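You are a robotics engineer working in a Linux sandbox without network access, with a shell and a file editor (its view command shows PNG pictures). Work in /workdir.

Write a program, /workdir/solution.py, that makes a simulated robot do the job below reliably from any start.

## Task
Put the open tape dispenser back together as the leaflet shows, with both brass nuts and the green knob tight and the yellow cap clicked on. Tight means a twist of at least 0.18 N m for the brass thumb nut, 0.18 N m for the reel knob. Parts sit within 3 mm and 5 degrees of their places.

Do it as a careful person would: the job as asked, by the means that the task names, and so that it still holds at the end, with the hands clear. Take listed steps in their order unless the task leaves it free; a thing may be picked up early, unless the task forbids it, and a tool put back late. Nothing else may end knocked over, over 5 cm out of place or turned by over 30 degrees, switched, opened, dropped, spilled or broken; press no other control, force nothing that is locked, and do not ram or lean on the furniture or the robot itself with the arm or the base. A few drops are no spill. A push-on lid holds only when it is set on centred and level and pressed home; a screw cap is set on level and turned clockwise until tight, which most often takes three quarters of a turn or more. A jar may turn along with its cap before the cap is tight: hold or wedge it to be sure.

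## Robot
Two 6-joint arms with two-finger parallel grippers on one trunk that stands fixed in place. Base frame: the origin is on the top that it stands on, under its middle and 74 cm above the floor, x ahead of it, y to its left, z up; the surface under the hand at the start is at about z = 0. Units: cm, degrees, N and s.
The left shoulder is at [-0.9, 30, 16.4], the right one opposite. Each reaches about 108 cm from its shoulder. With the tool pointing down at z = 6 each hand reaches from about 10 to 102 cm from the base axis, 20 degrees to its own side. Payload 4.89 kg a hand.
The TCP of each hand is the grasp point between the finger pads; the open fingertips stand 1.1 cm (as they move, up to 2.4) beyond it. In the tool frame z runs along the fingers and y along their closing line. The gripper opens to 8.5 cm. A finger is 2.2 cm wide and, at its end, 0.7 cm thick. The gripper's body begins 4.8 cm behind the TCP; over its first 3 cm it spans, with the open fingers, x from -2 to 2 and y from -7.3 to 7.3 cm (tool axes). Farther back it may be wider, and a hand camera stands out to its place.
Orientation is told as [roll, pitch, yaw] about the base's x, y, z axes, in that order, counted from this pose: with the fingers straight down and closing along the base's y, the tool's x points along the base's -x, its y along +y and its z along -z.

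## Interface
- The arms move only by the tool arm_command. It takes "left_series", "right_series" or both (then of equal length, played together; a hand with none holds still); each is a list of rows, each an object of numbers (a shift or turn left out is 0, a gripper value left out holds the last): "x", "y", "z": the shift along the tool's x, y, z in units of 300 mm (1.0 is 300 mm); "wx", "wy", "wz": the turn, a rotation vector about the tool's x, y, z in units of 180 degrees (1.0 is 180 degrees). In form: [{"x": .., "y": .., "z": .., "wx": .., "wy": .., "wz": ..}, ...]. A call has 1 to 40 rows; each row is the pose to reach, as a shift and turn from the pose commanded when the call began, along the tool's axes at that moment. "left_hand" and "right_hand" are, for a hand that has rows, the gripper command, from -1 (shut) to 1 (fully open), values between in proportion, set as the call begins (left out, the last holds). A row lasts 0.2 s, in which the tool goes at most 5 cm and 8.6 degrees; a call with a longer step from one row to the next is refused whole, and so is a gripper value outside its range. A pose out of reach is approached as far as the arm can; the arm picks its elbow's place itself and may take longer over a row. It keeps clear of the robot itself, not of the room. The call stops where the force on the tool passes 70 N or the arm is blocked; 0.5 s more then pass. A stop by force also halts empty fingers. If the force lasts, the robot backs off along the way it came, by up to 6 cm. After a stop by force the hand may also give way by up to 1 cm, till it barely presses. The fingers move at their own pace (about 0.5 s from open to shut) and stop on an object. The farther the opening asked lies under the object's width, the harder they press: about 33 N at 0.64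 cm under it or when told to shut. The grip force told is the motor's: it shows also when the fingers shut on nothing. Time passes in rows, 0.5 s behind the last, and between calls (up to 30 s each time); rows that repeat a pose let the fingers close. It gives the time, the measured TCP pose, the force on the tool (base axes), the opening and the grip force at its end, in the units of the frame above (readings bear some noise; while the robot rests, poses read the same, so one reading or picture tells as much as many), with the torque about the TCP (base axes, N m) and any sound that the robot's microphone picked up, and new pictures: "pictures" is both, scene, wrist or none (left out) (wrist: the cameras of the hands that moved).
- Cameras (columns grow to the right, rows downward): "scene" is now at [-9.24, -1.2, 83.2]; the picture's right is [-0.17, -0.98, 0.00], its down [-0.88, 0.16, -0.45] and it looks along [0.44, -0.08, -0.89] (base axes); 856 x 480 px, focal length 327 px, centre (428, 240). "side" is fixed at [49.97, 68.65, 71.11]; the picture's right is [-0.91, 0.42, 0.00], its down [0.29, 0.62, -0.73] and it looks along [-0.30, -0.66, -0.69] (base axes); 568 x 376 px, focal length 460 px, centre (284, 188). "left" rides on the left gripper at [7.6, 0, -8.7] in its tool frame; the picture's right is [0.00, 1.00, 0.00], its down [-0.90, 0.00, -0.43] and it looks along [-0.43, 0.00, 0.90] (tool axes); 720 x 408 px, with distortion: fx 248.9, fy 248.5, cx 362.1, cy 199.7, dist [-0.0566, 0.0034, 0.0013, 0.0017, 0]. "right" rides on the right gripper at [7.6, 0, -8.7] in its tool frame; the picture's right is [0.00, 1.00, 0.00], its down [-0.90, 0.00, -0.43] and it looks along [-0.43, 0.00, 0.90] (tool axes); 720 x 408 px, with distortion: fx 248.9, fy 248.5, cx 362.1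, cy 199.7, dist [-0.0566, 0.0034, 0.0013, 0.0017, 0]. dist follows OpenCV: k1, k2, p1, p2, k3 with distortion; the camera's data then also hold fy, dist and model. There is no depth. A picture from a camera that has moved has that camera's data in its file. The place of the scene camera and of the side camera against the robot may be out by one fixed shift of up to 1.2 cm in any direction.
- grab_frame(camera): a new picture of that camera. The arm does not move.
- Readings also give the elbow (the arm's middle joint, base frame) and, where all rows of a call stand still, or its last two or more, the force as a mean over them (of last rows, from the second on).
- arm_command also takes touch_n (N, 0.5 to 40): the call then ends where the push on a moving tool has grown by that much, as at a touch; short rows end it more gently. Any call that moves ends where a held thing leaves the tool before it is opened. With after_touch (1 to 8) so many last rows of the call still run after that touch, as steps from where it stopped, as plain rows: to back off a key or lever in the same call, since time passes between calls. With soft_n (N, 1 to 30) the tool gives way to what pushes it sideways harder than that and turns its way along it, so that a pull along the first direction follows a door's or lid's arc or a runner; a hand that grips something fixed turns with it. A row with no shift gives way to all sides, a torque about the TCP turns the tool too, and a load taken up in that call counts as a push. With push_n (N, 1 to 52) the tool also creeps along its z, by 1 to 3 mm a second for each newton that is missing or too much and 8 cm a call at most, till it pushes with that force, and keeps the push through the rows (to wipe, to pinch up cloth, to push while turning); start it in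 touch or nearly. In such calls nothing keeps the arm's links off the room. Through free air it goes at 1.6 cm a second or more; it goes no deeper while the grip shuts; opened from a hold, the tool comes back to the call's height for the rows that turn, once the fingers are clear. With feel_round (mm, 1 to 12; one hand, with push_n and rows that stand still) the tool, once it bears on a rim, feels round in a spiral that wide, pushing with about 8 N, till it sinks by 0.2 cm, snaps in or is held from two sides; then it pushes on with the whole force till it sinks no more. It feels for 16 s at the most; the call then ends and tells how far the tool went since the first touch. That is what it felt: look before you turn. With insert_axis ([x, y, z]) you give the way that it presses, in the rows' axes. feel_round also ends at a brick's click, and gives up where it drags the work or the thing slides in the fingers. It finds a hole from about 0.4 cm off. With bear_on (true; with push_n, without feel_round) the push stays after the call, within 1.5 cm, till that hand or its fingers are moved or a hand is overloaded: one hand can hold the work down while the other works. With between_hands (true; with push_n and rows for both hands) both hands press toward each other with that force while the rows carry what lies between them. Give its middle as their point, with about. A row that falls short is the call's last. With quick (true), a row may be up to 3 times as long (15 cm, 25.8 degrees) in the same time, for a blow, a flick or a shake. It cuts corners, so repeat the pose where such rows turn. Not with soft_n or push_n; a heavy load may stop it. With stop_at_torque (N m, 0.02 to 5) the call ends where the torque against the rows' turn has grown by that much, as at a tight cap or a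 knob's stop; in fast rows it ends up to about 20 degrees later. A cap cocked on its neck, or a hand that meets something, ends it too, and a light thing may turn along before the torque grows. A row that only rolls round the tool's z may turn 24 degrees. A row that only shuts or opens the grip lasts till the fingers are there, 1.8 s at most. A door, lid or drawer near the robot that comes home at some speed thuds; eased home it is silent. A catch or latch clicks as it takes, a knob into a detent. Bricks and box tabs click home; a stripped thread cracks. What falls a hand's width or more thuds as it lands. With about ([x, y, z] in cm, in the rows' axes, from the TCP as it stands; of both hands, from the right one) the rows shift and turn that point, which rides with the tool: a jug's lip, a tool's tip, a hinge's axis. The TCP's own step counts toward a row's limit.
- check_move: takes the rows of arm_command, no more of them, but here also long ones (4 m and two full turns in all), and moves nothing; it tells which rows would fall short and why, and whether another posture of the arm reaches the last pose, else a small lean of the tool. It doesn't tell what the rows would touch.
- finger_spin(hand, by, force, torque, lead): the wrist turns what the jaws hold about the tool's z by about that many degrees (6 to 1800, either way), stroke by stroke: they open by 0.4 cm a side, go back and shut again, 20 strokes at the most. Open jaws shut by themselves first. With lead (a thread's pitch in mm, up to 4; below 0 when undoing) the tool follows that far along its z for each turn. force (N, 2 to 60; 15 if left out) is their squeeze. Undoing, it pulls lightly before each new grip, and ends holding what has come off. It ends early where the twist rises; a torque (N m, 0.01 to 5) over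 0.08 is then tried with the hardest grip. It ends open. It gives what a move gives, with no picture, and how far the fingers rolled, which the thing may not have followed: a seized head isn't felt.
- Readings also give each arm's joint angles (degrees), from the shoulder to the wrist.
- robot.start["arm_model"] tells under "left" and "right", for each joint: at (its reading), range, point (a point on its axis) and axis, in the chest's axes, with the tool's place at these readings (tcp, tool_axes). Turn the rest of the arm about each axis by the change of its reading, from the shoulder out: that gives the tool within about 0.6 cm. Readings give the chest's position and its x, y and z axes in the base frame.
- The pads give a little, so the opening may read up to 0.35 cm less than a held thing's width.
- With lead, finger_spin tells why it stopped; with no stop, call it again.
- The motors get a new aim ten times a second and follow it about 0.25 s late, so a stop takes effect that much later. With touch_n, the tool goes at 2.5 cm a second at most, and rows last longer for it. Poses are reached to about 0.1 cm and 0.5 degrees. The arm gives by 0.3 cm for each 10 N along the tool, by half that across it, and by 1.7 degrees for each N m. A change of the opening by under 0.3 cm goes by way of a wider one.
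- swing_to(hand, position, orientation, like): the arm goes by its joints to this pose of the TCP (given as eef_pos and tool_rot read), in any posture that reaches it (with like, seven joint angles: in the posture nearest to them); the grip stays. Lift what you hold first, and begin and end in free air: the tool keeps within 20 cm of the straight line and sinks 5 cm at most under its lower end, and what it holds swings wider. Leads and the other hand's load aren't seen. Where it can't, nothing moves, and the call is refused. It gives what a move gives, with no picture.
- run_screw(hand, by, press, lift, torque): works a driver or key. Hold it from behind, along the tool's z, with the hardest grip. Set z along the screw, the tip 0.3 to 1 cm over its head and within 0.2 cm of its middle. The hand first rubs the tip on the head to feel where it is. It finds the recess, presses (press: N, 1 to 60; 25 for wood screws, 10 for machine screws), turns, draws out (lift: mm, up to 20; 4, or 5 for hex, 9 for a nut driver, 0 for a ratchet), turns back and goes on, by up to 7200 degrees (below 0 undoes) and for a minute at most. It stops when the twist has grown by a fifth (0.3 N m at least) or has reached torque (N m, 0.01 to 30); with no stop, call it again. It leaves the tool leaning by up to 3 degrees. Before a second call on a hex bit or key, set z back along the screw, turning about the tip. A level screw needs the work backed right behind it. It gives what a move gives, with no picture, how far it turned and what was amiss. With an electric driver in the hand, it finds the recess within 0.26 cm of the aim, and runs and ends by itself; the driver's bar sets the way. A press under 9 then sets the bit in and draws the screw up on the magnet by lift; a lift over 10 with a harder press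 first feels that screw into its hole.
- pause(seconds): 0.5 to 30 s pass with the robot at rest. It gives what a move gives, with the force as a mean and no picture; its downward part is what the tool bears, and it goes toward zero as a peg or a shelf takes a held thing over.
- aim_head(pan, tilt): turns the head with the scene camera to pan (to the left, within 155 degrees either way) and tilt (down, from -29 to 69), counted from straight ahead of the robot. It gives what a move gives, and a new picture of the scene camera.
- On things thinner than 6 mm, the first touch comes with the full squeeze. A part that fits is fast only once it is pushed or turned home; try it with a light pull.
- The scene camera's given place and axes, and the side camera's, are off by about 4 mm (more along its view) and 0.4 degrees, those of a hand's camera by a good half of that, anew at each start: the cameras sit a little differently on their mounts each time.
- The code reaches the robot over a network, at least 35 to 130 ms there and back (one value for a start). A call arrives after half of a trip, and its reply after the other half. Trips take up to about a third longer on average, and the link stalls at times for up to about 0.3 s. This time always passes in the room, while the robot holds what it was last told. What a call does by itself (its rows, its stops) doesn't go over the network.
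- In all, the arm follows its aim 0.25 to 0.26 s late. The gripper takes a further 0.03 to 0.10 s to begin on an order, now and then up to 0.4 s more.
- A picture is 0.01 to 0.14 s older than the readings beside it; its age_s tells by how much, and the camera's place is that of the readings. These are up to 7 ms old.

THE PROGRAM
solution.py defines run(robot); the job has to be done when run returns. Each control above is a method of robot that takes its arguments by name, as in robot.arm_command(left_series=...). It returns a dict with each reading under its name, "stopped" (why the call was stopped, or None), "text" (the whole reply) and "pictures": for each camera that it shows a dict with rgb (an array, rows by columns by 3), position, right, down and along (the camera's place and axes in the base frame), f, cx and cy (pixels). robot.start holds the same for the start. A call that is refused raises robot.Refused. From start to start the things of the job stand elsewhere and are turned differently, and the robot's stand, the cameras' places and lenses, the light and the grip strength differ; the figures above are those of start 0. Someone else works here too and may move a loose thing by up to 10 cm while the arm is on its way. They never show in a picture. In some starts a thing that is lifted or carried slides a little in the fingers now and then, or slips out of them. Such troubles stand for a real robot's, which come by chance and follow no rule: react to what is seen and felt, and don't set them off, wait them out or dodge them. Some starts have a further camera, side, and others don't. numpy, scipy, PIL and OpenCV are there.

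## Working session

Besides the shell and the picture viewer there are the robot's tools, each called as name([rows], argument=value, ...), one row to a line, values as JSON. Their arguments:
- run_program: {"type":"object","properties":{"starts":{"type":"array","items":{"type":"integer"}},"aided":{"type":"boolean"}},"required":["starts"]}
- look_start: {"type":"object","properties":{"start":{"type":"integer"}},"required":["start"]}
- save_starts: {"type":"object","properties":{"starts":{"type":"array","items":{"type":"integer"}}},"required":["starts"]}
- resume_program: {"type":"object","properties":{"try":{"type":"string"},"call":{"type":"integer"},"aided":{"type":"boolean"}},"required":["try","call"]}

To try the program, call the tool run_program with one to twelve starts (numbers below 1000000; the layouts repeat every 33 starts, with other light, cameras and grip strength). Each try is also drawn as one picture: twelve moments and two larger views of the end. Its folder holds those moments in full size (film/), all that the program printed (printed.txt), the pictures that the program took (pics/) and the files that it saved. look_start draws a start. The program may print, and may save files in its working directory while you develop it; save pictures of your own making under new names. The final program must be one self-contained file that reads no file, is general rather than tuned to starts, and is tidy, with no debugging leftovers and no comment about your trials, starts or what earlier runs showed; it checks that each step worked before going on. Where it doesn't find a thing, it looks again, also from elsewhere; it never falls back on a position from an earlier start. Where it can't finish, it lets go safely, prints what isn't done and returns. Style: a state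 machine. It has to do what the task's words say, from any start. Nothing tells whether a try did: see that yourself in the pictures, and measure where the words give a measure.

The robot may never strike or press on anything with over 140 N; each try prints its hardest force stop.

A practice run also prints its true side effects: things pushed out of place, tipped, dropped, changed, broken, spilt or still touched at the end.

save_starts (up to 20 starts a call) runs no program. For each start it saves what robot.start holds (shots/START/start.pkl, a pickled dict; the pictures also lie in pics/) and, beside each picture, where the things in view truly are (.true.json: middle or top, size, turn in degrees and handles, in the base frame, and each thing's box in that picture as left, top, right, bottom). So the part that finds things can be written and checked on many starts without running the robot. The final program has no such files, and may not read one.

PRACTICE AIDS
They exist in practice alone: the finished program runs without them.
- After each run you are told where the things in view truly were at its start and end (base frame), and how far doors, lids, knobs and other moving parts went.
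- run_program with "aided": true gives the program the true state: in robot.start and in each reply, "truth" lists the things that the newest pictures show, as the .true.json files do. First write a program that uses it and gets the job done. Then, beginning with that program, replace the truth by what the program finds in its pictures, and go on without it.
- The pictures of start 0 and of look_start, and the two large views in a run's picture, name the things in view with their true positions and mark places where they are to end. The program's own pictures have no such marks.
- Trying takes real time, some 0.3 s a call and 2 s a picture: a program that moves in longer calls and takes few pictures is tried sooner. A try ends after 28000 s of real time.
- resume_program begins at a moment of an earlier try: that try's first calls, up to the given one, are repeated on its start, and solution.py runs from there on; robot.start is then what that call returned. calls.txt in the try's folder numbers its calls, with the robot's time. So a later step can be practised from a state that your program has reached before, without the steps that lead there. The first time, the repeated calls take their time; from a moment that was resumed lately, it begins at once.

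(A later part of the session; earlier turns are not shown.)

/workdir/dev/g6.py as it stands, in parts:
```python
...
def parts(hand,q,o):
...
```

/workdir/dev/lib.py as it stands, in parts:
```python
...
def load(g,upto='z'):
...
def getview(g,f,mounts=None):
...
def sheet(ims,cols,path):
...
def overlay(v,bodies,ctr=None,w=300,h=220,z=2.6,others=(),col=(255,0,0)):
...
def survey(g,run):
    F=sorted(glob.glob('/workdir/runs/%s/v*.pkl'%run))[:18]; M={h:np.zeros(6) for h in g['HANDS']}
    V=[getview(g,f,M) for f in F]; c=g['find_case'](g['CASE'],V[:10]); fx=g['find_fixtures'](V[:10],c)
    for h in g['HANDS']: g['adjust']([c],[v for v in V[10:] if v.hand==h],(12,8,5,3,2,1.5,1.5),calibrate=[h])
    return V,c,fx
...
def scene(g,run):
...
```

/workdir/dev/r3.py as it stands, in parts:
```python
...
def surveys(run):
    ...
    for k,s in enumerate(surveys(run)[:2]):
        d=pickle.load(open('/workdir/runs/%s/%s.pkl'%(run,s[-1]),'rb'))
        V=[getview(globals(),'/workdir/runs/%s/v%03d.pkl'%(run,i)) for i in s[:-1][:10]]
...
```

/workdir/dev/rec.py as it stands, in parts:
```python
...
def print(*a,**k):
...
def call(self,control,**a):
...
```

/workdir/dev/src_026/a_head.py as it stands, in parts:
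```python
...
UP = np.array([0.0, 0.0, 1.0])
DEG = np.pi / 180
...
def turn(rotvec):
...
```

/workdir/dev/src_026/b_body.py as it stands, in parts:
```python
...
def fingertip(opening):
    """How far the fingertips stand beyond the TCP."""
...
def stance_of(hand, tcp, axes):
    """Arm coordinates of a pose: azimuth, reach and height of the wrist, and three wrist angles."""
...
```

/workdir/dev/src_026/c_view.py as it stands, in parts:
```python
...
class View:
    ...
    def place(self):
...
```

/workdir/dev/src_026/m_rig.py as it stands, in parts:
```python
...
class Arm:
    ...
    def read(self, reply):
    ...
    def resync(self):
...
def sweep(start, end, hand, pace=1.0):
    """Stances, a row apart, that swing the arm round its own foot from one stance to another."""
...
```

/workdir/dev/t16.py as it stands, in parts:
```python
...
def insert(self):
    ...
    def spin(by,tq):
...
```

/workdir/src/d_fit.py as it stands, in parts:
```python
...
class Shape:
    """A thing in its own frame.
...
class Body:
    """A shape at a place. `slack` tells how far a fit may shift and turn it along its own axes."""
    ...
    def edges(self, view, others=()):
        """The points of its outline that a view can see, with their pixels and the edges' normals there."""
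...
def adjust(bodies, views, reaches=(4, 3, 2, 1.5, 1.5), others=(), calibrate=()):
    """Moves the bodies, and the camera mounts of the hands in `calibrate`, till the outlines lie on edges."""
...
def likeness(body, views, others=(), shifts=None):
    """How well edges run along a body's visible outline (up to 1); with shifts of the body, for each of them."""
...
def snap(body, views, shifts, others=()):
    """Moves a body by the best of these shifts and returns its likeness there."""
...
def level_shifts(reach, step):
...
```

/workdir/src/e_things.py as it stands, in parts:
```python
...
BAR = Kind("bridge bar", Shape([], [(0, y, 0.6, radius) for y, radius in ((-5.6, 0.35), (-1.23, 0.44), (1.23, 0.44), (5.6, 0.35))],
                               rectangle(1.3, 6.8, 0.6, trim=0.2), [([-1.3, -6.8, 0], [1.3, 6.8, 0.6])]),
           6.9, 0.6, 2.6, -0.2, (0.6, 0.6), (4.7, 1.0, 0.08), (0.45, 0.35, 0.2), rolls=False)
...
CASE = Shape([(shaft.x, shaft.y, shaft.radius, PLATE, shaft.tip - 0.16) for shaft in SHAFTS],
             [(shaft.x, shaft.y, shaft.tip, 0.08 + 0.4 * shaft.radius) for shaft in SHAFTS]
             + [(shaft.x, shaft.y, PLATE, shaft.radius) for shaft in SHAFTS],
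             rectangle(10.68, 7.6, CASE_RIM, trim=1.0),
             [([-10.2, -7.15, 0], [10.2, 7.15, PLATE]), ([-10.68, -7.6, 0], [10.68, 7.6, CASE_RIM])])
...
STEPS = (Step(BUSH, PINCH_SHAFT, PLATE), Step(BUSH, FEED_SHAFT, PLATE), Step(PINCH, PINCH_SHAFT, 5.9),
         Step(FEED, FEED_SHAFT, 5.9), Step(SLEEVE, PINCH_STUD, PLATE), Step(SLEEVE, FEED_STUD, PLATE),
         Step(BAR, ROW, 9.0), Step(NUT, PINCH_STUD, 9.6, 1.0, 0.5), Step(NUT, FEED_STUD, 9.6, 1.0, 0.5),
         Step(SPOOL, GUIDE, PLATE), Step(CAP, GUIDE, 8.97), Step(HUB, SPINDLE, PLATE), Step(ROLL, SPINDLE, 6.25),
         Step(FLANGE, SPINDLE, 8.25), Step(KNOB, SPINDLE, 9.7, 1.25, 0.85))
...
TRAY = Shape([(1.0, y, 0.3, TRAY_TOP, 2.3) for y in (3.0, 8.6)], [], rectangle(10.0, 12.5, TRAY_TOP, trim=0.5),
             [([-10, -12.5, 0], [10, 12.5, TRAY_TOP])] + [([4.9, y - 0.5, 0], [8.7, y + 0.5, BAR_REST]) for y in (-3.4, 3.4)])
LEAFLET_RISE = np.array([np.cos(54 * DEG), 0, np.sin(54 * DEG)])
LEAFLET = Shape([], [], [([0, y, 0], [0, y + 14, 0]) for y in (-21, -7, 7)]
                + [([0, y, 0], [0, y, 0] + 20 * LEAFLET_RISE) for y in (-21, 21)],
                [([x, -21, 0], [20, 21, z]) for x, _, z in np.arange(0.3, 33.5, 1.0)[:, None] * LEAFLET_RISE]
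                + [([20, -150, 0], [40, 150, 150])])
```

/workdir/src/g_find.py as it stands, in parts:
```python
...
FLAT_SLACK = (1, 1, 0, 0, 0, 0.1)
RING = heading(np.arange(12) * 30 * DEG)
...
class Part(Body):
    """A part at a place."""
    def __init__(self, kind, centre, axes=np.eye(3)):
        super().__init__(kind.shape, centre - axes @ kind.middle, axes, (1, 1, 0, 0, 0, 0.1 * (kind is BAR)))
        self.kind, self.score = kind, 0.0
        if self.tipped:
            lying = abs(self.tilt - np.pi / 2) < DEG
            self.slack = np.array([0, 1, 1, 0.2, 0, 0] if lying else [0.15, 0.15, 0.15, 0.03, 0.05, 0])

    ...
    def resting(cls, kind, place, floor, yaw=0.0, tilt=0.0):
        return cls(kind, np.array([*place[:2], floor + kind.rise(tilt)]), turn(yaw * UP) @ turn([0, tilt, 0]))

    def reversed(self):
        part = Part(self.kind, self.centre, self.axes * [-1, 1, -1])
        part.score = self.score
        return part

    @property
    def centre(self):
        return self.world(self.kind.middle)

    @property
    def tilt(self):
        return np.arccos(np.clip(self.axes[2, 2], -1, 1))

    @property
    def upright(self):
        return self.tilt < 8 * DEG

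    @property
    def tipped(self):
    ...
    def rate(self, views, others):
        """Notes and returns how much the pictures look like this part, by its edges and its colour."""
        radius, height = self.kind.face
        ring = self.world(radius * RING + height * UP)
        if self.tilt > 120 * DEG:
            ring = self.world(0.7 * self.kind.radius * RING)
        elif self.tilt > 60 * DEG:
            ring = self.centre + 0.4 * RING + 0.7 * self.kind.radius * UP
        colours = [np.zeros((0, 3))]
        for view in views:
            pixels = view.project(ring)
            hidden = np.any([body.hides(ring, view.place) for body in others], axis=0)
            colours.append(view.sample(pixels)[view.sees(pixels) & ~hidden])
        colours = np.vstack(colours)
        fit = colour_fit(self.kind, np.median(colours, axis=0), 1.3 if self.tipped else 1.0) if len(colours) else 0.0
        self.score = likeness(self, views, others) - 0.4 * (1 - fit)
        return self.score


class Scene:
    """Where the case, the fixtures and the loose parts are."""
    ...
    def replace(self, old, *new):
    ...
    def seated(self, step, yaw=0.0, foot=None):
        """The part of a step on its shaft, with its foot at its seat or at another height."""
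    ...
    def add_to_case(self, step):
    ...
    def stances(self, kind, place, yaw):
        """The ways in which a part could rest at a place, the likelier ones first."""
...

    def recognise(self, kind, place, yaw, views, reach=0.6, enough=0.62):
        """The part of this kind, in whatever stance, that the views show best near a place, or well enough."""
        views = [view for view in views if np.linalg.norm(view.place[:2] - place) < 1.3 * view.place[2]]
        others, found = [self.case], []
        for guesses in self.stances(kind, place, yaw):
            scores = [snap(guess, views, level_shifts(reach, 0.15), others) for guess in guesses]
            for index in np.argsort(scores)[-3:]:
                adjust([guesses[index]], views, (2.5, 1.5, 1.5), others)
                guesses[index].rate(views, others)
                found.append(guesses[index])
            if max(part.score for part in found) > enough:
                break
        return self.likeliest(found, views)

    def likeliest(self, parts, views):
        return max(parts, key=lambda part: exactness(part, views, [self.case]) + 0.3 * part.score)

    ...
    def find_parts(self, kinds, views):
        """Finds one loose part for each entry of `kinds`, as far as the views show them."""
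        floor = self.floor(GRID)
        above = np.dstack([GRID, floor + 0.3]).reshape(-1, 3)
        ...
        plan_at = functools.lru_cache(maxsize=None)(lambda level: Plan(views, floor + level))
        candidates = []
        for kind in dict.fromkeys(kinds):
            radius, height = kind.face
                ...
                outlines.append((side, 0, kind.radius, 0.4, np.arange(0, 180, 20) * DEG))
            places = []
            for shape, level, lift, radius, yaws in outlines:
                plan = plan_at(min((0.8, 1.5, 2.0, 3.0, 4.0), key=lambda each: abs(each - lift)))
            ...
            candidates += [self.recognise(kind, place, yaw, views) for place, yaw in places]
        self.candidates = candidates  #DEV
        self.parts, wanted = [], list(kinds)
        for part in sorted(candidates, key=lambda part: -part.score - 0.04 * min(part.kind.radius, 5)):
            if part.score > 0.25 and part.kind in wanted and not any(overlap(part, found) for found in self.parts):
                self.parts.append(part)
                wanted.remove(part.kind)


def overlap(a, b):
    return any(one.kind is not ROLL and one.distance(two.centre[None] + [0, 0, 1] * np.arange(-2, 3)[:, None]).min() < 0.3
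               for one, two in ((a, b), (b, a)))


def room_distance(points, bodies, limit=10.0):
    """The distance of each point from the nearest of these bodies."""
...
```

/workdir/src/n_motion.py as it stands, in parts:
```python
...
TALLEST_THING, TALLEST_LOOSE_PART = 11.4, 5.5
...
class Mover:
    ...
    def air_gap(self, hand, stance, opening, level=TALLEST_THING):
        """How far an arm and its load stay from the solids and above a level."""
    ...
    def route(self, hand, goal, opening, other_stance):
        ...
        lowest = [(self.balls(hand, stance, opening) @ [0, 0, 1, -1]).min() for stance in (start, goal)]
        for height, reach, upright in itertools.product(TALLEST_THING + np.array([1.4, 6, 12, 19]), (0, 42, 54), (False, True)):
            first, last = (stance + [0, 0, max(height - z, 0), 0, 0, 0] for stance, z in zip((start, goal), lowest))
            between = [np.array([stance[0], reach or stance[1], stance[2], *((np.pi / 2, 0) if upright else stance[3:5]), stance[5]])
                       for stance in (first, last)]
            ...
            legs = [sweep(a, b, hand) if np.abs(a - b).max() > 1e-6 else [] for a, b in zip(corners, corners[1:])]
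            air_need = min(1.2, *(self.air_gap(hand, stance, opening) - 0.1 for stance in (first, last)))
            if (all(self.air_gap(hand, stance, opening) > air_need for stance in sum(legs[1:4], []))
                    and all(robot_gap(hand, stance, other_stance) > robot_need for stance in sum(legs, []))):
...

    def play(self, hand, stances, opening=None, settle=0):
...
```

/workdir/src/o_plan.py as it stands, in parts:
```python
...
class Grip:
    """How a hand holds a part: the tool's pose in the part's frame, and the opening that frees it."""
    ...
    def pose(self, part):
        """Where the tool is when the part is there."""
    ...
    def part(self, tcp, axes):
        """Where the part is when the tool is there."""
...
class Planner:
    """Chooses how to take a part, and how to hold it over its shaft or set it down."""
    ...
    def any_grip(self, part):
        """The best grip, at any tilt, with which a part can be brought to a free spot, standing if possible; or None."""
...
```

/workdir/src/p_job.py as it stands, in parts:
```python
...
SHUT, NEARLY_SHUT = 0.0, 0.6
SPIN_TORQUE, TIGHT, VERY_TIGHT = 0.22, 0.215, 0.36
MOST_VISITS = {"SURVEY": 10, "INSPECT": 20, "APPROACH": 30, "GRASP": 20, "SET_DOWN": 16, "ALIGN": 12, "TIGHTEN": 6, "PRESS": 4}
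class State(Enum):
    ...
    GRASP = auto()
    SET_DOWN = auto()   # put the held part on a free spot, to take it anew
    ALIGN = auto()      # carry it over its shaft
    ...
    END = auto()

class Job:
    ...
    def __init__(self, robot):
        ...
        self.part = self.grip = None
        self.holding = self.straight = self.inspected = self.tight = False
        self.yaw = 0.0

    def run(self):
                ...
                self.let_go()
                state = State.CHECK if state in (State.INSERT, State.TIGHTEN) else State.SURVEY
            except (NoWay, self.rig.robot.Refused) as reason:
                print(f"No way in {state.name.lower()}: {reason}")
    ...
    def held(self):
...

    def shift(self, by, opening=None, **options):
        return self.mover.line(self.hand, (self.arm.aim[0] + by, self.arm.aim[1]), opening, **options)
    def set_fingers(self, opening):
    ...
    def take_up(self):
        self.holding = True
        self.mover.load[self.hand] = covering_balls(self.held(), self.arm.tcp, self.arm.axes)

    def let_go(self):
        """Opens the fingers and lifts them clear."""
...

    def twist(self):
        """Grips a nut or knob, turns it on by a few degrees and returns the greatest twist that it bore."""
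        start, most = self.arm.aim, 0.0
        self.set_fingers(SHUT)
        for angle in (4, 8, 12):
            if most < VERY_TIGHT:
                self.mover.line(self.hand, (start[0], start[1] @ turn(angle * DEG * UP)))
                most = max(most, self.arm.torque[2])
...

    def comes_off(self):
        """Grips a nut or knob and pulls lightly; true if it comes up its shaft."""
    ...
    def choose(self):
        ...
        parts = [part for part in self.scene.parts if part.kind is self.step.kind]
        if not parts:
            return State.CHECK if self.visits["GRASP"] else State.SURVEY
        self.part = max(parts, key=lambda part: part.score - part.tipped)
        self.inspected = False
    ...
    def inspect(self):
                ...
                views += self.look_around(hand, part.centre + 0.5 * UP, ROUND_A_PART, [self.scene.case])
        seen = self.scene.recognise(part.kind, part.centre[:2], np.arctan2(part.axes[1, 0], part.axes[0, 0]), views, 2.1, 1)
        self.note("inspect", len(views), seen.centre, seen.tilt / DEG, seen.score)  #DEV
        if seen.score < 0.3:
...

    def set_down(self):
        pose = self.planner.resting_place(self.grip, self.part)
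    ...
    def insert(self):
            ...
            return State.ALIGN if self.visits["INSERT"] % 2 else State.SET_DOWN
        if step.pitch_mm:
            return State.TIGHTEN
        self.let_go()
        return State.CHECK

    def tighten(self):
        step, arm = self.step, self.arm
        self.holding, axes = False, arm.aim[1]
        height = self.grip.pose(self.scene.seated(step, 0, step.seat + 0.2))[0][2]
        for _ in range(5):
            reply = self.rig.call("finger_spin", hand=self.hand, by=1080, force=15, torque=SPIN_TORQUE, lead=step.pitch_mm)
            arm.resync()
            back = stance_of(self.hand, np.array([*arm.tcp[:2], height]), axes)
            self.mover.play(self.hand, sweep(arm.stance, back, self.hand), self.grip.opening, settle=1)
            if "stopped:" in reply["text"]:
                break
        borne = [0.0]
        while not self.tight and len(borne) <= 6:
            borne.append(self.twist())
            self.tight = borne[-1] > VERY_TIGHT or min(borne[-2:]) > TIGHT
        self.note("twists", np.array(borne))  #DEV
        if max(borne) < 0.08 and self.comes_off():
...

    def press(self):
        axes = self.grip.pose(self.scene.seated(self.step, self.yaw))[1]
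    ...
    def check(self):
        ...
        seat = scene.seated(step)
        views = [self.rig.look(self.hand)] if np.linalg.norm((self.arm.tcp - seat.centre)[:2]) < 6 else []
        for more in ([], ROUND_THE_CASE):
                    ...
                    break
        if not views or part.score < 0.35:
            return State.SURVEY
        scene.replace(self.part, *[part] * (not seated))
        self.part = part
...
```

View /workdir/pics/a.png

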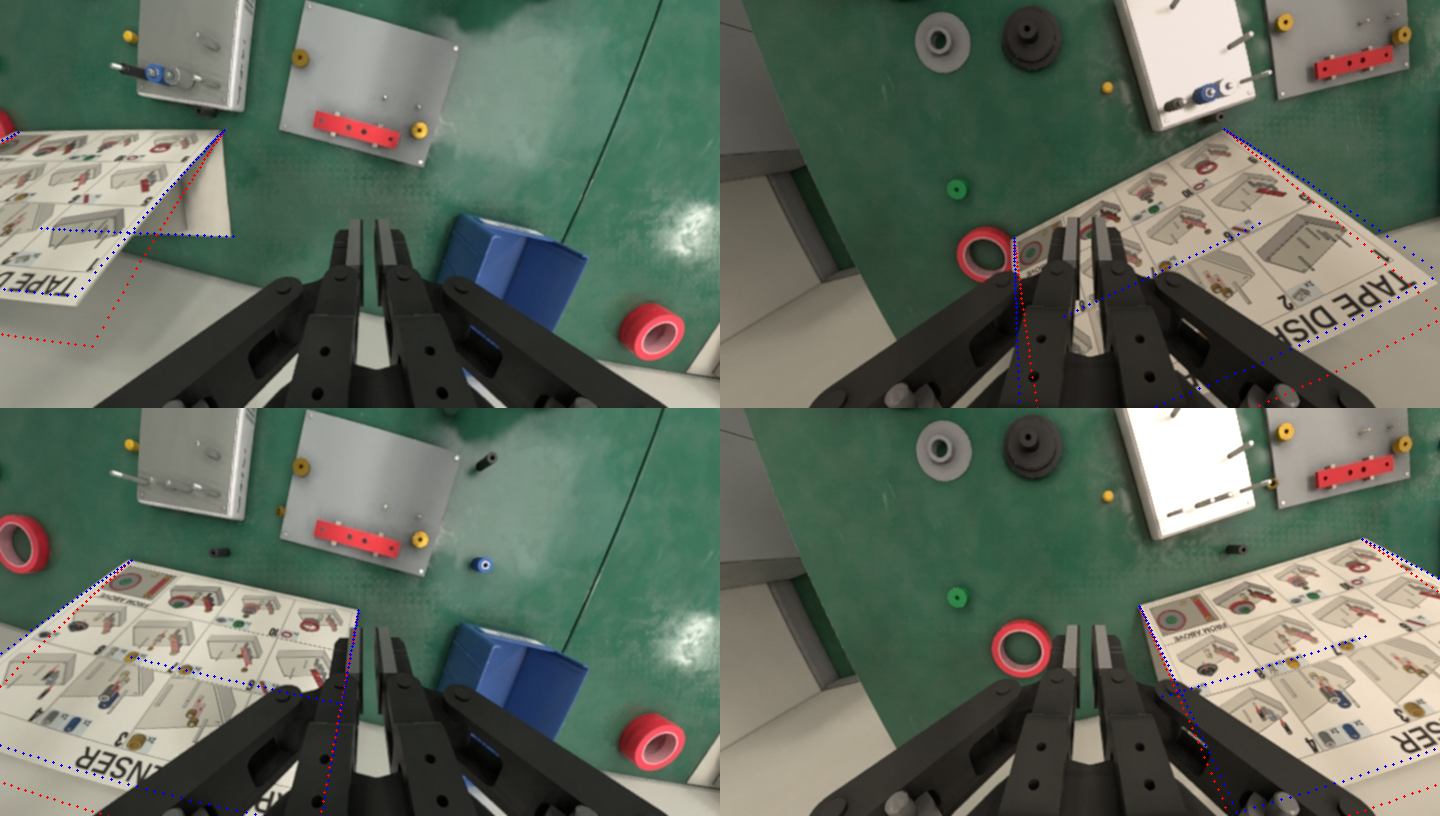

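```bash
cd /workdir && cp -r src dev/src_029 && python - <<'EOF'
import re
def sub(f,a,b,n=1):
    s=open('src/'+f).read(); assert s.count(a)>=1,(f,a); open('src/'+f,'w').write(s.replace(a,b) if n==0 else s.replace(a,b,n))
sub('e_things.py',"LEAFLET_RISE = np.array([np.cos(54 * DEG), 0, np.sin(54 * DEG)])","LEAFLET_RISE = np.array([np.cos(62 * DEG), 0, np.sin(62 * DEG)])")
sub('e_things.py',"np.arange(0.3, 33.5, 1.0)","np.arange(0.0, 31.0, 1.0)")
sub('e_things.py',"[([x, -21, 0], [20, 21, z]) for x, _, z in","[([x, -21, 0], [20, 21, z + 0.3]) for x, _, z in")
sub('n_motion.py',"""        for height, reach, upright in itertools.product(TALLEST_THING + np.array([1.4, 6, 12, 19]), (0, 42, 54), (False, True)):
            first, last = (stance + [0, 0, max(height - z, 0), 0, 0, 0] for stance, z in zip((start, goal), lowest))
""","""        for air_need, height, reach, upright in itertools.product((1.3, 0.3), (1.4, 6, 12, 19), (0, 42, 54), (False, True)):
            first, last = (stance + [0, 0, max(TALLEST_THING + height - z, 0), 0, 0, 0] for stance, z in zip((start, goal), lowest))
""")
sub('n_motion.py',"""            air_need = min(1.2, *(self.air_gap(hand, stance, opening) - 0.1 for stance in (first, last)))
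""","")
s=open('src/p_job.py').read()
a=s.index("    def twist(self):"); b=s.index("    def comes_off(self):")
s=s[:a]+'''    def spin(self, by, torque, axes):
        """Turns a nut or knob on, brings the open fingers back round it, and returns what the robot reported."""
        step, arm = self.step, self.arm
        reply = self.rig.call("finger_spin", hand=self.hand, by=by, force=15, torque=torque, lead=step.pitch_mm)
        arm.resync()
        height = self.grip.pose(self.scene.seated(step, 0, step.seat + 0.2))[0][2]
        back = stance_of(self.hand, np.array([*arm.tcp[:2], height]), axes)
        self.mover.play(self.hand, sweep(arm.stance, back, self.hand), self.grip.opening, settle=1)
        return reply["text"]

'''+s[b:]
a=s.index("    def tighten(self):"); b=s.index("    def press(self):")
s=s[:a]+'''    def tighten(self):
        arm = self.arm
        self.holding, axes = False, arm.aim[1]
        for _ in range(4):
            if "stopped:" in self.spin(1080, TWISTS[-1], axes):
                break
        self.tight = any("rose to the torque" in self.spin(90, torque, axes) for torque in TWISTS)
        if not self.tight and self.comes_off():
            print(f"The {self.step.kind.name} does not take the thread; it is turned over.")
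            self.grip = Grip(self.hand, self.held().reversed(), (arm.tcp, arm.axes), self.grip.opening)
            self.take_up()
            return State.SET_DOWN
        self.let_go()
        return State.CHECK

'''+s[b:]
open('src/p_job.py','w').write(s)
sub('p_job.py',"SPIN_TORQUE, TIGHT, VERY_TIGHT = 0.22, 0.215, 0.36","TWISTS = (0.28, 0.24, 0.2)      # each is tight; the greatest that the fingers can give is used")
sub('p_job.py',"self.holding = self.straight = self.inspected = self.tight = False","self.holding = self.straight = self.inspected = self.placed = self.tight = False")
sub('p_job.py',"""        self.holding = True
""","""        self.holding, self.placed = True, False
""")
sub('p_job.py',"""                state = State.CHECK if state in (State.INSERT, State.TIGHTEN) else State.SURVEY
""","""                state = State.CHECK if self.over_shaft() else State.SURVEY
""")
sub('p_job.py',"""    def shift(self, by,""","""    def over_shaft(self):
        return np.linalg.norm((self.arm.tcp - self.scene.seated(self.step).centre)[:2]) < 6

    def shift(self, by,""")
sub('p_job.py',"if np.linalg.norm((self.arm.tcp - seat.centre)[:2]) < 6 else []","if self.over_shaft() else []")
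sub('p_job.py',"""        if not parts:
            return State.CHECK if self.visits["GRASP"] else State.SURVEY
""","""        if self.placed or not parts:
            return State.CHECK if self.visits["GRASP"] else State.SURVEY
""")
sub('p_job.py',"""        if step.pitch_mm:
            return State.TIGHTEN
        self.let_go()""","""        self.placed = True
        if step.pitch_mm:
            return State.TIGHTEN
        self.let_go()""")
sub('p_job.py',"""        if not views or part.score < 0.35:
            return State.SURVEY
""","""        self.placed = bool(views) and part.score > 0.35
        if not self.placed:
            return State.SURVEY
""")
sub('p_job.py',"""        self.tight = False
        return State.CHOOSE""","""        self.placed = self.tight = False
        return State.CHOOSE""")
EOF
cat dev/build.sh; cat dev/q1.py; python dev/r3.py 029_start26 027_start17 027_start19 027_start30 026_start9 | cut -c1-90
```

```text
#!/bin/bash
# usage: build.sh [extra files]
cd /workdir; cat src/[a-z]_*.py "$@" > solution.py; python3 -m py_compile solution.py && wc -l solution.py
import sys; sys.path[:0]=['/workdir/dev','/workdir']
import lib,truthlib,time,json,glob
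lib.load(globals(),'o')
KINDS={lib.short(s.kind):s.kind for s in STEPS}
def truth_scene(s):
    T=truthlib.things(s); U=[]
    for t in T:
        if not any(u['name']==t['name'] and np.linalg.norm(np.subtract(u['centre'],t['centre']))<.5 for u in U): U.append(t)
    c=[t for t in U if 'case' in t['name']][0]; bar=[t for t in U if 'bar' in t['name']][0]; lf=[t for t in U if 'leaflet' in t['name']]
    case=Body(CASE,[*c['centre'][:2],0],turn(c['yaw']*DEG*UP)); A=turn(bar['yaw']*DEG*UP)
    fx=[Body(TRAY,np.array([*bar['centre'][:2],0])-6.8*A[:,0],A),Body(LEAFLET,[45 if s==19 else 53,lf[0]['centre'][1] if lf else 0,0])]
    S=Scene(); S.case,S.fixtures=case,fx
    for t in U:
        k=lib.kind_of(t['name'])
        if k in KINDS and abs(t['centre'][1])<64:
            yaw=t['yaw']*DEG
            if t['tilt']>5: yaw+=LY
            S.parts.append(Part(KINDS[k],np.array(t['centre'],float),turn(yaw*UP)@turn([0,t['tilt']*DEG*(t['tilt']>5),0])))
    return S,lf
LY=0
if __name__=='__main__':
  for s in map(int,sys.argv[1:]):
    S=truth_scene(s)[0] if s<33 else lib.scene(globals(),'023_start%d'%s)[0]; P=Planner(S); out=[]; t0=time.time()
    for st in STEPS:
        c=[p for p in S.parts if p.kind is st.kind]
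        if not c: out.append('NOTRUTH '+lib.short(st.kind)); S.add_to_case(st); continue
        p=c[0]; g=P.straight_grip(p,st)
        if g is None:
            g=P.any_grip(p)
            if g is None: out.append(('FAIL',lib.short(p.kind),p.centre))
            else:
                pose=g.pose(p); r=P.resting_place(g,p)
                out.append((lib.short(p.kind),p.centre.round(),round(p.tilt/DEG),g.hand[0],'t',round(np.arcsin(-pose[1][2,0])/DEG),round(g.resting_tilts()[0]/DEG),round(g.resting_tilts()[1]/DEG),"g%.1f"%robot_gap(g.hand,stance_of(g.hand,*pose)),None if r is None else r[0].round()))
        elif 0 and g.opening<p.kind.width+1: out.append(('narrow',lib.short(p.kind)))
        S.parts.remove(p); S.add_to_case(st)
    print(s,round(time.time()-t0),str(out).replace('array','').replace("'",''),flush=True)
029_start26 0 0[53 4 3°]0.74 4[51 35 5°]0.28 1[43 13 -1°]0.28 7[51 62 -3°]0.25
029_start26 1 0[51 -21 13°]0.91 1[44 13 -1°]0.39 3[44 30 -0°]0.34 2[46 2 12°]0.34
027_start17 0 0[53 16 2°]0.68 3[44 43 -0°]0.27 2[44 37 -1°]0.26 4[44 49 -0°]0.25
027_start17 1 10[54 16 2°]0.92 0[54 16 2°]0.92 1[44 38 0°]0.38 6[44 49 -0°]0.37
027_start19 0 0[45 5 -0°]0.79 1[64 -43 1°]0.45 6[65 51 0°]0.43 5[65 41 -0°]0.37
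027_start19 1 0[45 5 -0°]0.92 10[45 5 -0°]0.92 1[65 -43 -0°]0.57 7[65 51 -0°]0.45
027_start30 0 0[55 -9 -2°]0.69 1[44 12 -0°]0.47 9[51 62 -5°]0.25 3[50 49 -5°]0.23
027_start30 1 0[55 -9 -2°]0.83 10[55 -9 -2°]0.83 1[44 13 -1°]0.39 2[44 29 -0°]0.33
026_start9 0 0[54 7 1°]0.71 9[51 74 -4°]0.34 5[51 72 -4°]0.30 7[51 69 -5°]0.26
```

```bash
cd /workdir && cat > dev/moved.py <<'EOF'
import sys; sys.path.insert(0,'/workdir/dev')
from r3 import *
# has the leaflet or the tray moved by the end of a run?
for run in sys.argv[1:]:
    d=pickle.load(open('/workdir/runs/%s/%s.pkl'%(run,surveys(run)[0][-1]),'rb')); out=[]
    F=sorted(glob.glob('/workdir/runs/%s/v*.pkl'%run))[::-1]
    for shape,k in ((LEAFLET,1),(TRAY,0)):
        B=Body(shape,*d['fx'][k][:2],FLAT_SLACK); V=[]
        for f in F[:45]:
            v=getview(globals(),f)
            if len(B.edges(v)[0])>25: V.append(v)
            if len(V)==4: break
        o=B.origin.copy(); adjust([B],V,(8,5,3,2)); out.append('%.2f d%.1f'%(likeness(B,V),np.linalg.norm(B.origin-o)))
    print(run,*out,flush=True)
EOF
(python dev/q1.py $(seq 0 32) > /tmp/q1.txt 2>&1 &) ; python dev/moved.py $(ls runs | grep "^02[4679]") | paste - - -; sleep 200; grep -c . /tmp/q1.txt; grep -o "^[0-9]* \|FAIL[^)]*)\|None" /tmp/q1.txt | tr '\n' ' '
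```

```text
024_start0 0.93 d0.0 0.79 d0.0	024_start10 0.86 d0.4 0.79 d0.1	024_start2 0.90 d0.4 0.62 d0.3
026_start0 0.83 d0.2 0.72 d0.2	026_start11 0.90 d0.2 0.85 d0.0	026_start17 0.92 d0.2 0.84 d0.0
026_start18 0.87 d0.1 0.78 d0.0	026_start19 0.90 d0.2 0.69 d0.0	026_start21 0.84 d0.7 0.85 d0.1
026_start26 -0.00 d0.5 0.77 d0.1	026_start3 0.82 d0.3 0.63 d0.2	026_start30 0.91 d0.3 0.76 d0.0
026_start5 0.93 d0.8 0.83 d0.0	026_start7 0.94 d0.9 0.94 d0.1	026_start9 0.92 d0.7 0.89 d0.1
027_start17 0.93 d0.5 0.89 d0.1	027_start18 0.89 d0.5 0.89 d0.0	027_start19 0.87 d0.6 0.93 d0.1
027_start21 0.55 d0.6 0.89 d0.2	027_start26 0.10 d0.1 0.84 d0.1	027_start30 0.91 d0.4 0.41 d0.1
029_start18 0.72 d0.2 0.81 d0.1	029_start19 0.87 d0.6 0.88 d0.0	029_start26 0.15 d0.9 0.00 d0.0
16
0  1  2  3  4  5  6  7  8  9  10  11  12  13  14  15  
```

```bash
cd /workdir && grep -o "^[0-9]* \|FAIL[^)]*)\|None" /tmp/q1.txt | tr '\n' ' '; python - <<'EOF'
def sub(f,a,b):
    s=open('src/'+f).read(); assert s.count(a)==1,(f,a,s.count(a)); open('src/'+f,'w').write(s.replace(a,b))
sub('g_find.py',"[0.15, 0.15, 0.15, 0.03, 0.05, 0])","[0.15, 0.15, 0.15, 0.03, 0.05, 0.1 * (kind is BAR)])")
s=open('src/g_find.py').read()
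a=s.index("    def recognise(self"); b=s.index("    def likeliest(")
s=s[:a]+'''    def leanings(self, kind, place, yaw):
        """The ways in which a fallen part could lean on something."""
        floors = set(self.floor(place + kind.radius * RING[:, :2]))
        if kind is not BAR:
            return [Part.resting(kind, place, floor, each * DEG, tilt * DEG)
                    for floor, each, tilt in itertools.product(floors, range(0, 360, 30), (14, 28, 42, 56))]
        leans = [(0, roll, 0) for roll in (22, 44, 66, 88)] + [(pitch, 0, 0) for pitch in (10, 20, 30, 40, 50)]
        turns = [turn(each * UP) @ turn(np.array(lean) * DEG) for each in (yaw, yaw + np.pi) for lean in leans]
        half = kind.shape.blocks[0, 1] - kind.middle
        return [Part(kind, np.array([*place, floor + np.abs(axes[2]) @ half]), axes) for floor in floors for axes in turns]

    def fitted(self, guesses, views, shifts, reaches):
        """The three best of these guesses, fitted to the views."""
        best = sorted(guesses, key=lambda guess: snap(guess, views, shifts, [self.case]))[-3:]
        for part in best:
            adjust([part], views, reaches, [self.case])
            part.rate(views, [self.case])
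        return best

    def recognise(self, kind, place, yaw, views, thorough=False):
        """The part of this kind, in whatever stance, that the views show best near a place."""
        views, found = [view for view in views if np.linalg.norm(view.place[:2] - place) < 1.3 * view.place[2]], []
        for guesses in self.stances(kind, place, yaw):
            found += self.fitted(guesses, views, level_shifts(2.1 if thorough else 0.6, 0.15), (2.5, 1.5, 1.5))
            if not thorough and max(part.score for part in found) > 0.62:
                break
        best = self.likeliest(found, views)
        if thorough and best.score < 0.6:
            leaning = self.likeliest(self.fitted(self.leanings(kind, place, yaw), views, level_shifts(2.4, 0.3), (5, 4, 2.5, 1.5, 1.5)), views)
            if leaning.score > max(best.score + 0.1, 0.4):
                return leaning
        return best

'''+s[b:]
open('src/g_find.py','w').write(s)
sub('g_find.py',"""        candidates = []
        for kind in""","""        candidates, likely = [], {}
        for kind in""")
sub('g_find.py',"""            places = []
""","""            places = likely[kind] = []
""")
sub('g_find.py',"""        self.candidates = candidates  #DEV
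        self.parts, wanted = [], list(kinds)
        for part in sorted(candidates, key=lambda part: -part.score - 0.04 * min(part.kind.radius, 5)):
            if part.score > 0.25 and part.kind in wanted and not any(overlap(part, found) for found in self.parts):
                self.parts.append(part)
                wanted.remove(part.kind)
""","""        self.parts, wanted = [], list(kinds)
        self.adopt(candidates, wanted)
        if kinds[0] in wanted:
            self.adopt([self.recognise(kinds[0], place, yaw, views, thorough=True) for place, yaw in likely[kinds[0]]], wanted)

    def adopt(self, candidates, wanted):
        \"\"\"Takes the best candidates for the kinds that are still wanted.\"\"\"
        for part in sorted(candidates, key=lambda part: -part.score - 0.04 * min(part.kind.radius, 5)):
            if part.score > 0.25 and part.kind in wanted and not any(overlap(part, found) for found in self.parts):
                self.parts.append(part)
                wanted.remove(part.kind)
""")
sub('p_job.py',"""        seen = self.scene.recognise(part.kind, part.centre[:2], np.arctan2(part.axes[1, 0], part.axes[0, 0]), views, 2.1, 1)
""","""        seen = self.scene.recognise(part.kind, part.centre[:2], part.yaw, views, thorough=True)
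""")
sub('g_find.py',"""    @property
    def tilt(self):""","""    @property
    def yaw(self):
        return np.arctan2(-self.axes[0, 1], self.axes[1, 1])

    @property
    def tilt(self):""")
sub('p_job.py',"""    SET_DOWN = auto()""","""    TOPPLE = auto()     # lay a bar flat that stands on its edge
    SET_DOWN = auto()""")
sub('p_job.py',"""            self.set_fingers(SHUT)
            if -0.4""","""            self.set_fingers(SHUT)
            if part.kind is BAR and abs(arm.opening - BAR.height) < 0.3:
                return State.TOPPLE
            if -0.4""")
sub('p_job.py',"""    def set_down(self):""","""    def topple(self):
        part, arm = self.part, self.arm
        floor, bodies = float(self.scene.floor(part.centre)), self.scene.bodies(part.centre, 16, part)
        side = max((arm.axes[:, 1], -arm.axes[:, 1]), key=lambda side: room_distance(part.centre[None] + 2.5 * side, bodies)[0])
        self.set_fingers(1.5)
        self.shift((floor + BAR.width - 0.5 - (arm.tcp + fingertip(1.5) * arm.axes[:, 2])[2]) * UP)
        self.shift(2.5 * side, touch_n=5)
        self.part = Part.resting(BAR, part.centre + 1.6 * side, floor, part.yaw)
        self.scene.replace(part, self.part)
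        self.let_go()
        return State.INSPECT

    def set_down(self):""")
EOF
cat > dev/r8.py <<'EOF'
import sys,time; sys.path.insert(0,'/workdir/dev')
from r3 import *
def scene_at(run,s):
    d=pickle.load(open('/workdir/runs/%s/s%04d.pkl'%(run,s),'rb')); S=Scene(); S.case=Body(CASE,*d['case'],FLAT_SLACK)
    S.fixtures=[Body(sh or Shape(blocks=b),o,a) for sh,(o,a,b) in zip((TRAY,LEAFLET,None),d['fx'])]
    for st in STEPS[:len(STEPS)-d['left']]: S.add_to_case(st)
    S.parts=[Part(STEPS[k].kind,c,a) for k,c,a,sc in d['parts']]
    return S,d
def views(run,idx): return [getview(globals(),'/workdir/runs/%s/v%03d.pkl'%(run,i)) for i in idx]
def tell(p): return '%s %s tilt %.0f yaw %.0f score %.2f'%(p.kind.name,p.centre.round(1),p.tilt/DEG,p.yaw/DEG,p.score)
if __name__=='__main__':
    run='029_start18'
    for s,idx in ((247,range(80,84)),(262,range(85,89))):
        S,d=scene_at(run,s); p=Part(BAR,*d['part'][1:3]); t=time.time(); q=S.recognise(BAR,p.centre[:2],p.yaw,views(run,idx),True); print(tell(q),round(time.time()-t))
        S.parts=[x for x in S.parts if x.kind is not BAR]; g=Planner(S).any_grip(q); print(g and (g.hand,g.pose(q)[0],g.pose(q)[1][:,2],g.opening))
    for sv in surveys(run)[2:5]:
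        S,d=scene_at(run,int(sv[-1][1:])); t=time.time(); S.find_parts([s.kind for s in STEPS[-d['left']:]],views(run,sv[:-1])); print([tell(p) for p in S.parts if p.kind is BAR],len(S.parts),d['left'],round(time.time()-t))
EOF
python dev/r8.py
```

```text
0  1  2  3  4  5  6  7  8  9  10  11  12  13  14  15  16  17  FAIL, flange, ([ 53.8, -17.1,   0.8]) 18  19  20  21  22  23  bridge bar [ 29.6 -17.1   0.9] tilt 31 yaw 118 score 0.92 1
('right', array([ 28.956, -17.376,   3.208]), array([ 0., -0., -1.]), np.float64(4.000000000000001))
bridge bar [ 29.8 -18.2   0.3] tilt 0 yaw 119 score -0.25 2
('right', array([ 29.189, -18.525,   2.553]), array([ 0.,  0., -1.]), np.float64(4.000000000000001))
['bridge bar [ 29.5 -16.9   0.3] tilt 0 yaw 119 score 0.52'] 9 9 24
[] 8 9 28
[] 8 9 19
```

```bash
cd /workdir && grep -o "^[0-9]* \|FAIL[^)]*)\|None" /tmp/q1.txt | tr '\n' ' ' | cut -c90-; python - <<'EOF'
def sub(f,a,b):
    s=open('src/'+f).read(); assert s.count(a)==1,(f,a,s.count(a)); open('src/'+f,'w').write(s.replace(a,b))
sub('g_find.py',"        elif self.tilt > 60 * DEG:","        elif self.tilt > 60 * DEG and self.kind.rolls:")
EOF
python dev/r8.py; python - <<'EOF'
import sys; sys.path.insert(0,'/workdir/dev')
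from r8 import *
run='029_start18'; S,d=scene_at(run,262); V=views(run,range(85,89))
p=Part(BAR,np.array([29.6,-16.9,1.3]),turn(118*DEG*UP)@turn([0,88*DEG,0])); adjust([p],V,(4,2.5,1.5),[S.case]); p.rate(V,[S.case]); print(tell(p))
sheet([overlay(v,[p],p.centre,240,180,2) for v in V],4,'a.png')
EOF
```

```text
1,   0.8]) 18  19  20  21  22  23  24  25  26  27  28  29  
bridge bar [ 29.6 -17.1   0.9] tilt 31 yaw 118 score 0.92 1
('right', array([ 28.956, -17.376,   3.208]), array([ 0., -0., -1.]), np.float64(4.000000000000001))
bridge bar [ 29.6 -17.    1.3] tilt 89 yaw -62 score 0.68 1
None
['bridge bar [ 29.5 -16.9   0.3] tilt 0 yaw 119 score 0.52'] 9 9 16
[] 8 9 16
[] 8 9 16
bridge bar [ 29.6 -16.9   1.3] tilt 89 yaw 118 score 0.51
```

View /workdir/pics/a.png

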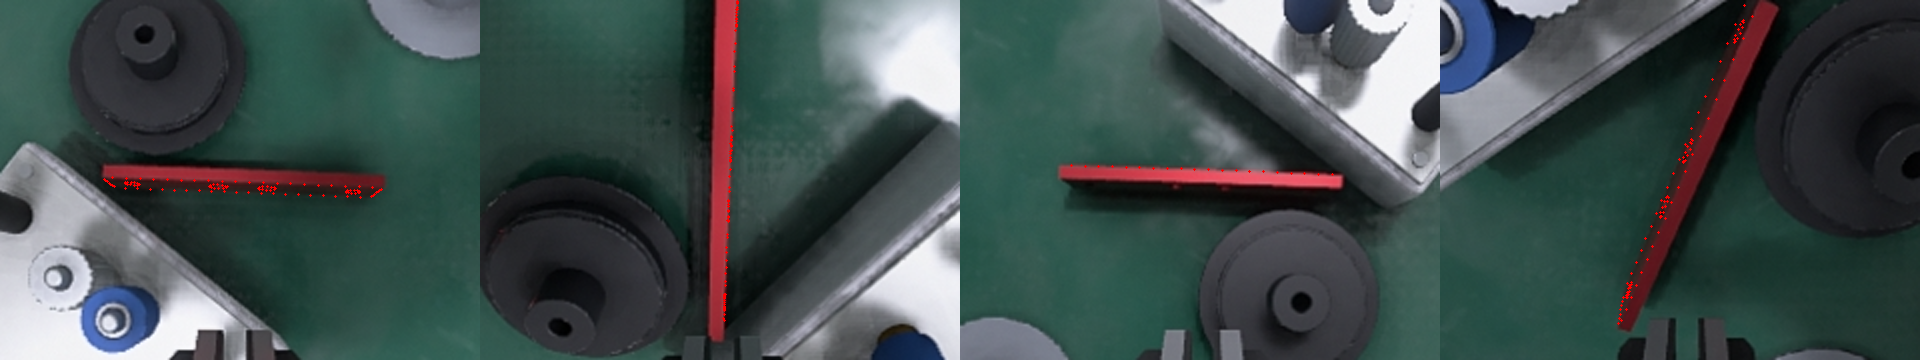

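```bash
cd /workdir && ls && wc -l src/*.py && cat dev/build.sh && dev/build.sh dev/rec.py && python dev/names.py && grep -n "#DEV" src/*.py | wc -l
```

```text
__pycache__
dev
log.txt
pics
runs
shots
solution.py
src
start0
truthlib.py
   43 src/a_head.py
  119 src/b_body.py
  100 src/c_view.py
  201 src/d_fit.py
  118 src/e_things.py
   51 src/f_plan.py
  257 src/g_find.py
  103 src/m_rig.py
  126 src/n_motion.py
  173 src/o_plan.py
  409 src/p_job.py
 1700 total
#!/bin/bash
# usage: build.sh [extra files]
cd /workdir; cat src/[a-z]_*.py "$@" > solution.py; python3 -m py_compile solution.py && wc -l solution.py
1760 solution.py
unused local adjust mount
unused local find_flat yaw
unused local stances away
unused local leanings leans
unused local leanings turns
unused local leanings half
unused local find_parts solid
unused local find_parts yaw
unused local rows tcp
unused local rows axes
unused local follow first
unused local route reach
unused local route upright
unused local survey yaw
unused local survey tilt
unused local look w
undefined []
unused ['T0', '_', 'json', 'run', 'wrap']
unused method View on_plane
9
```

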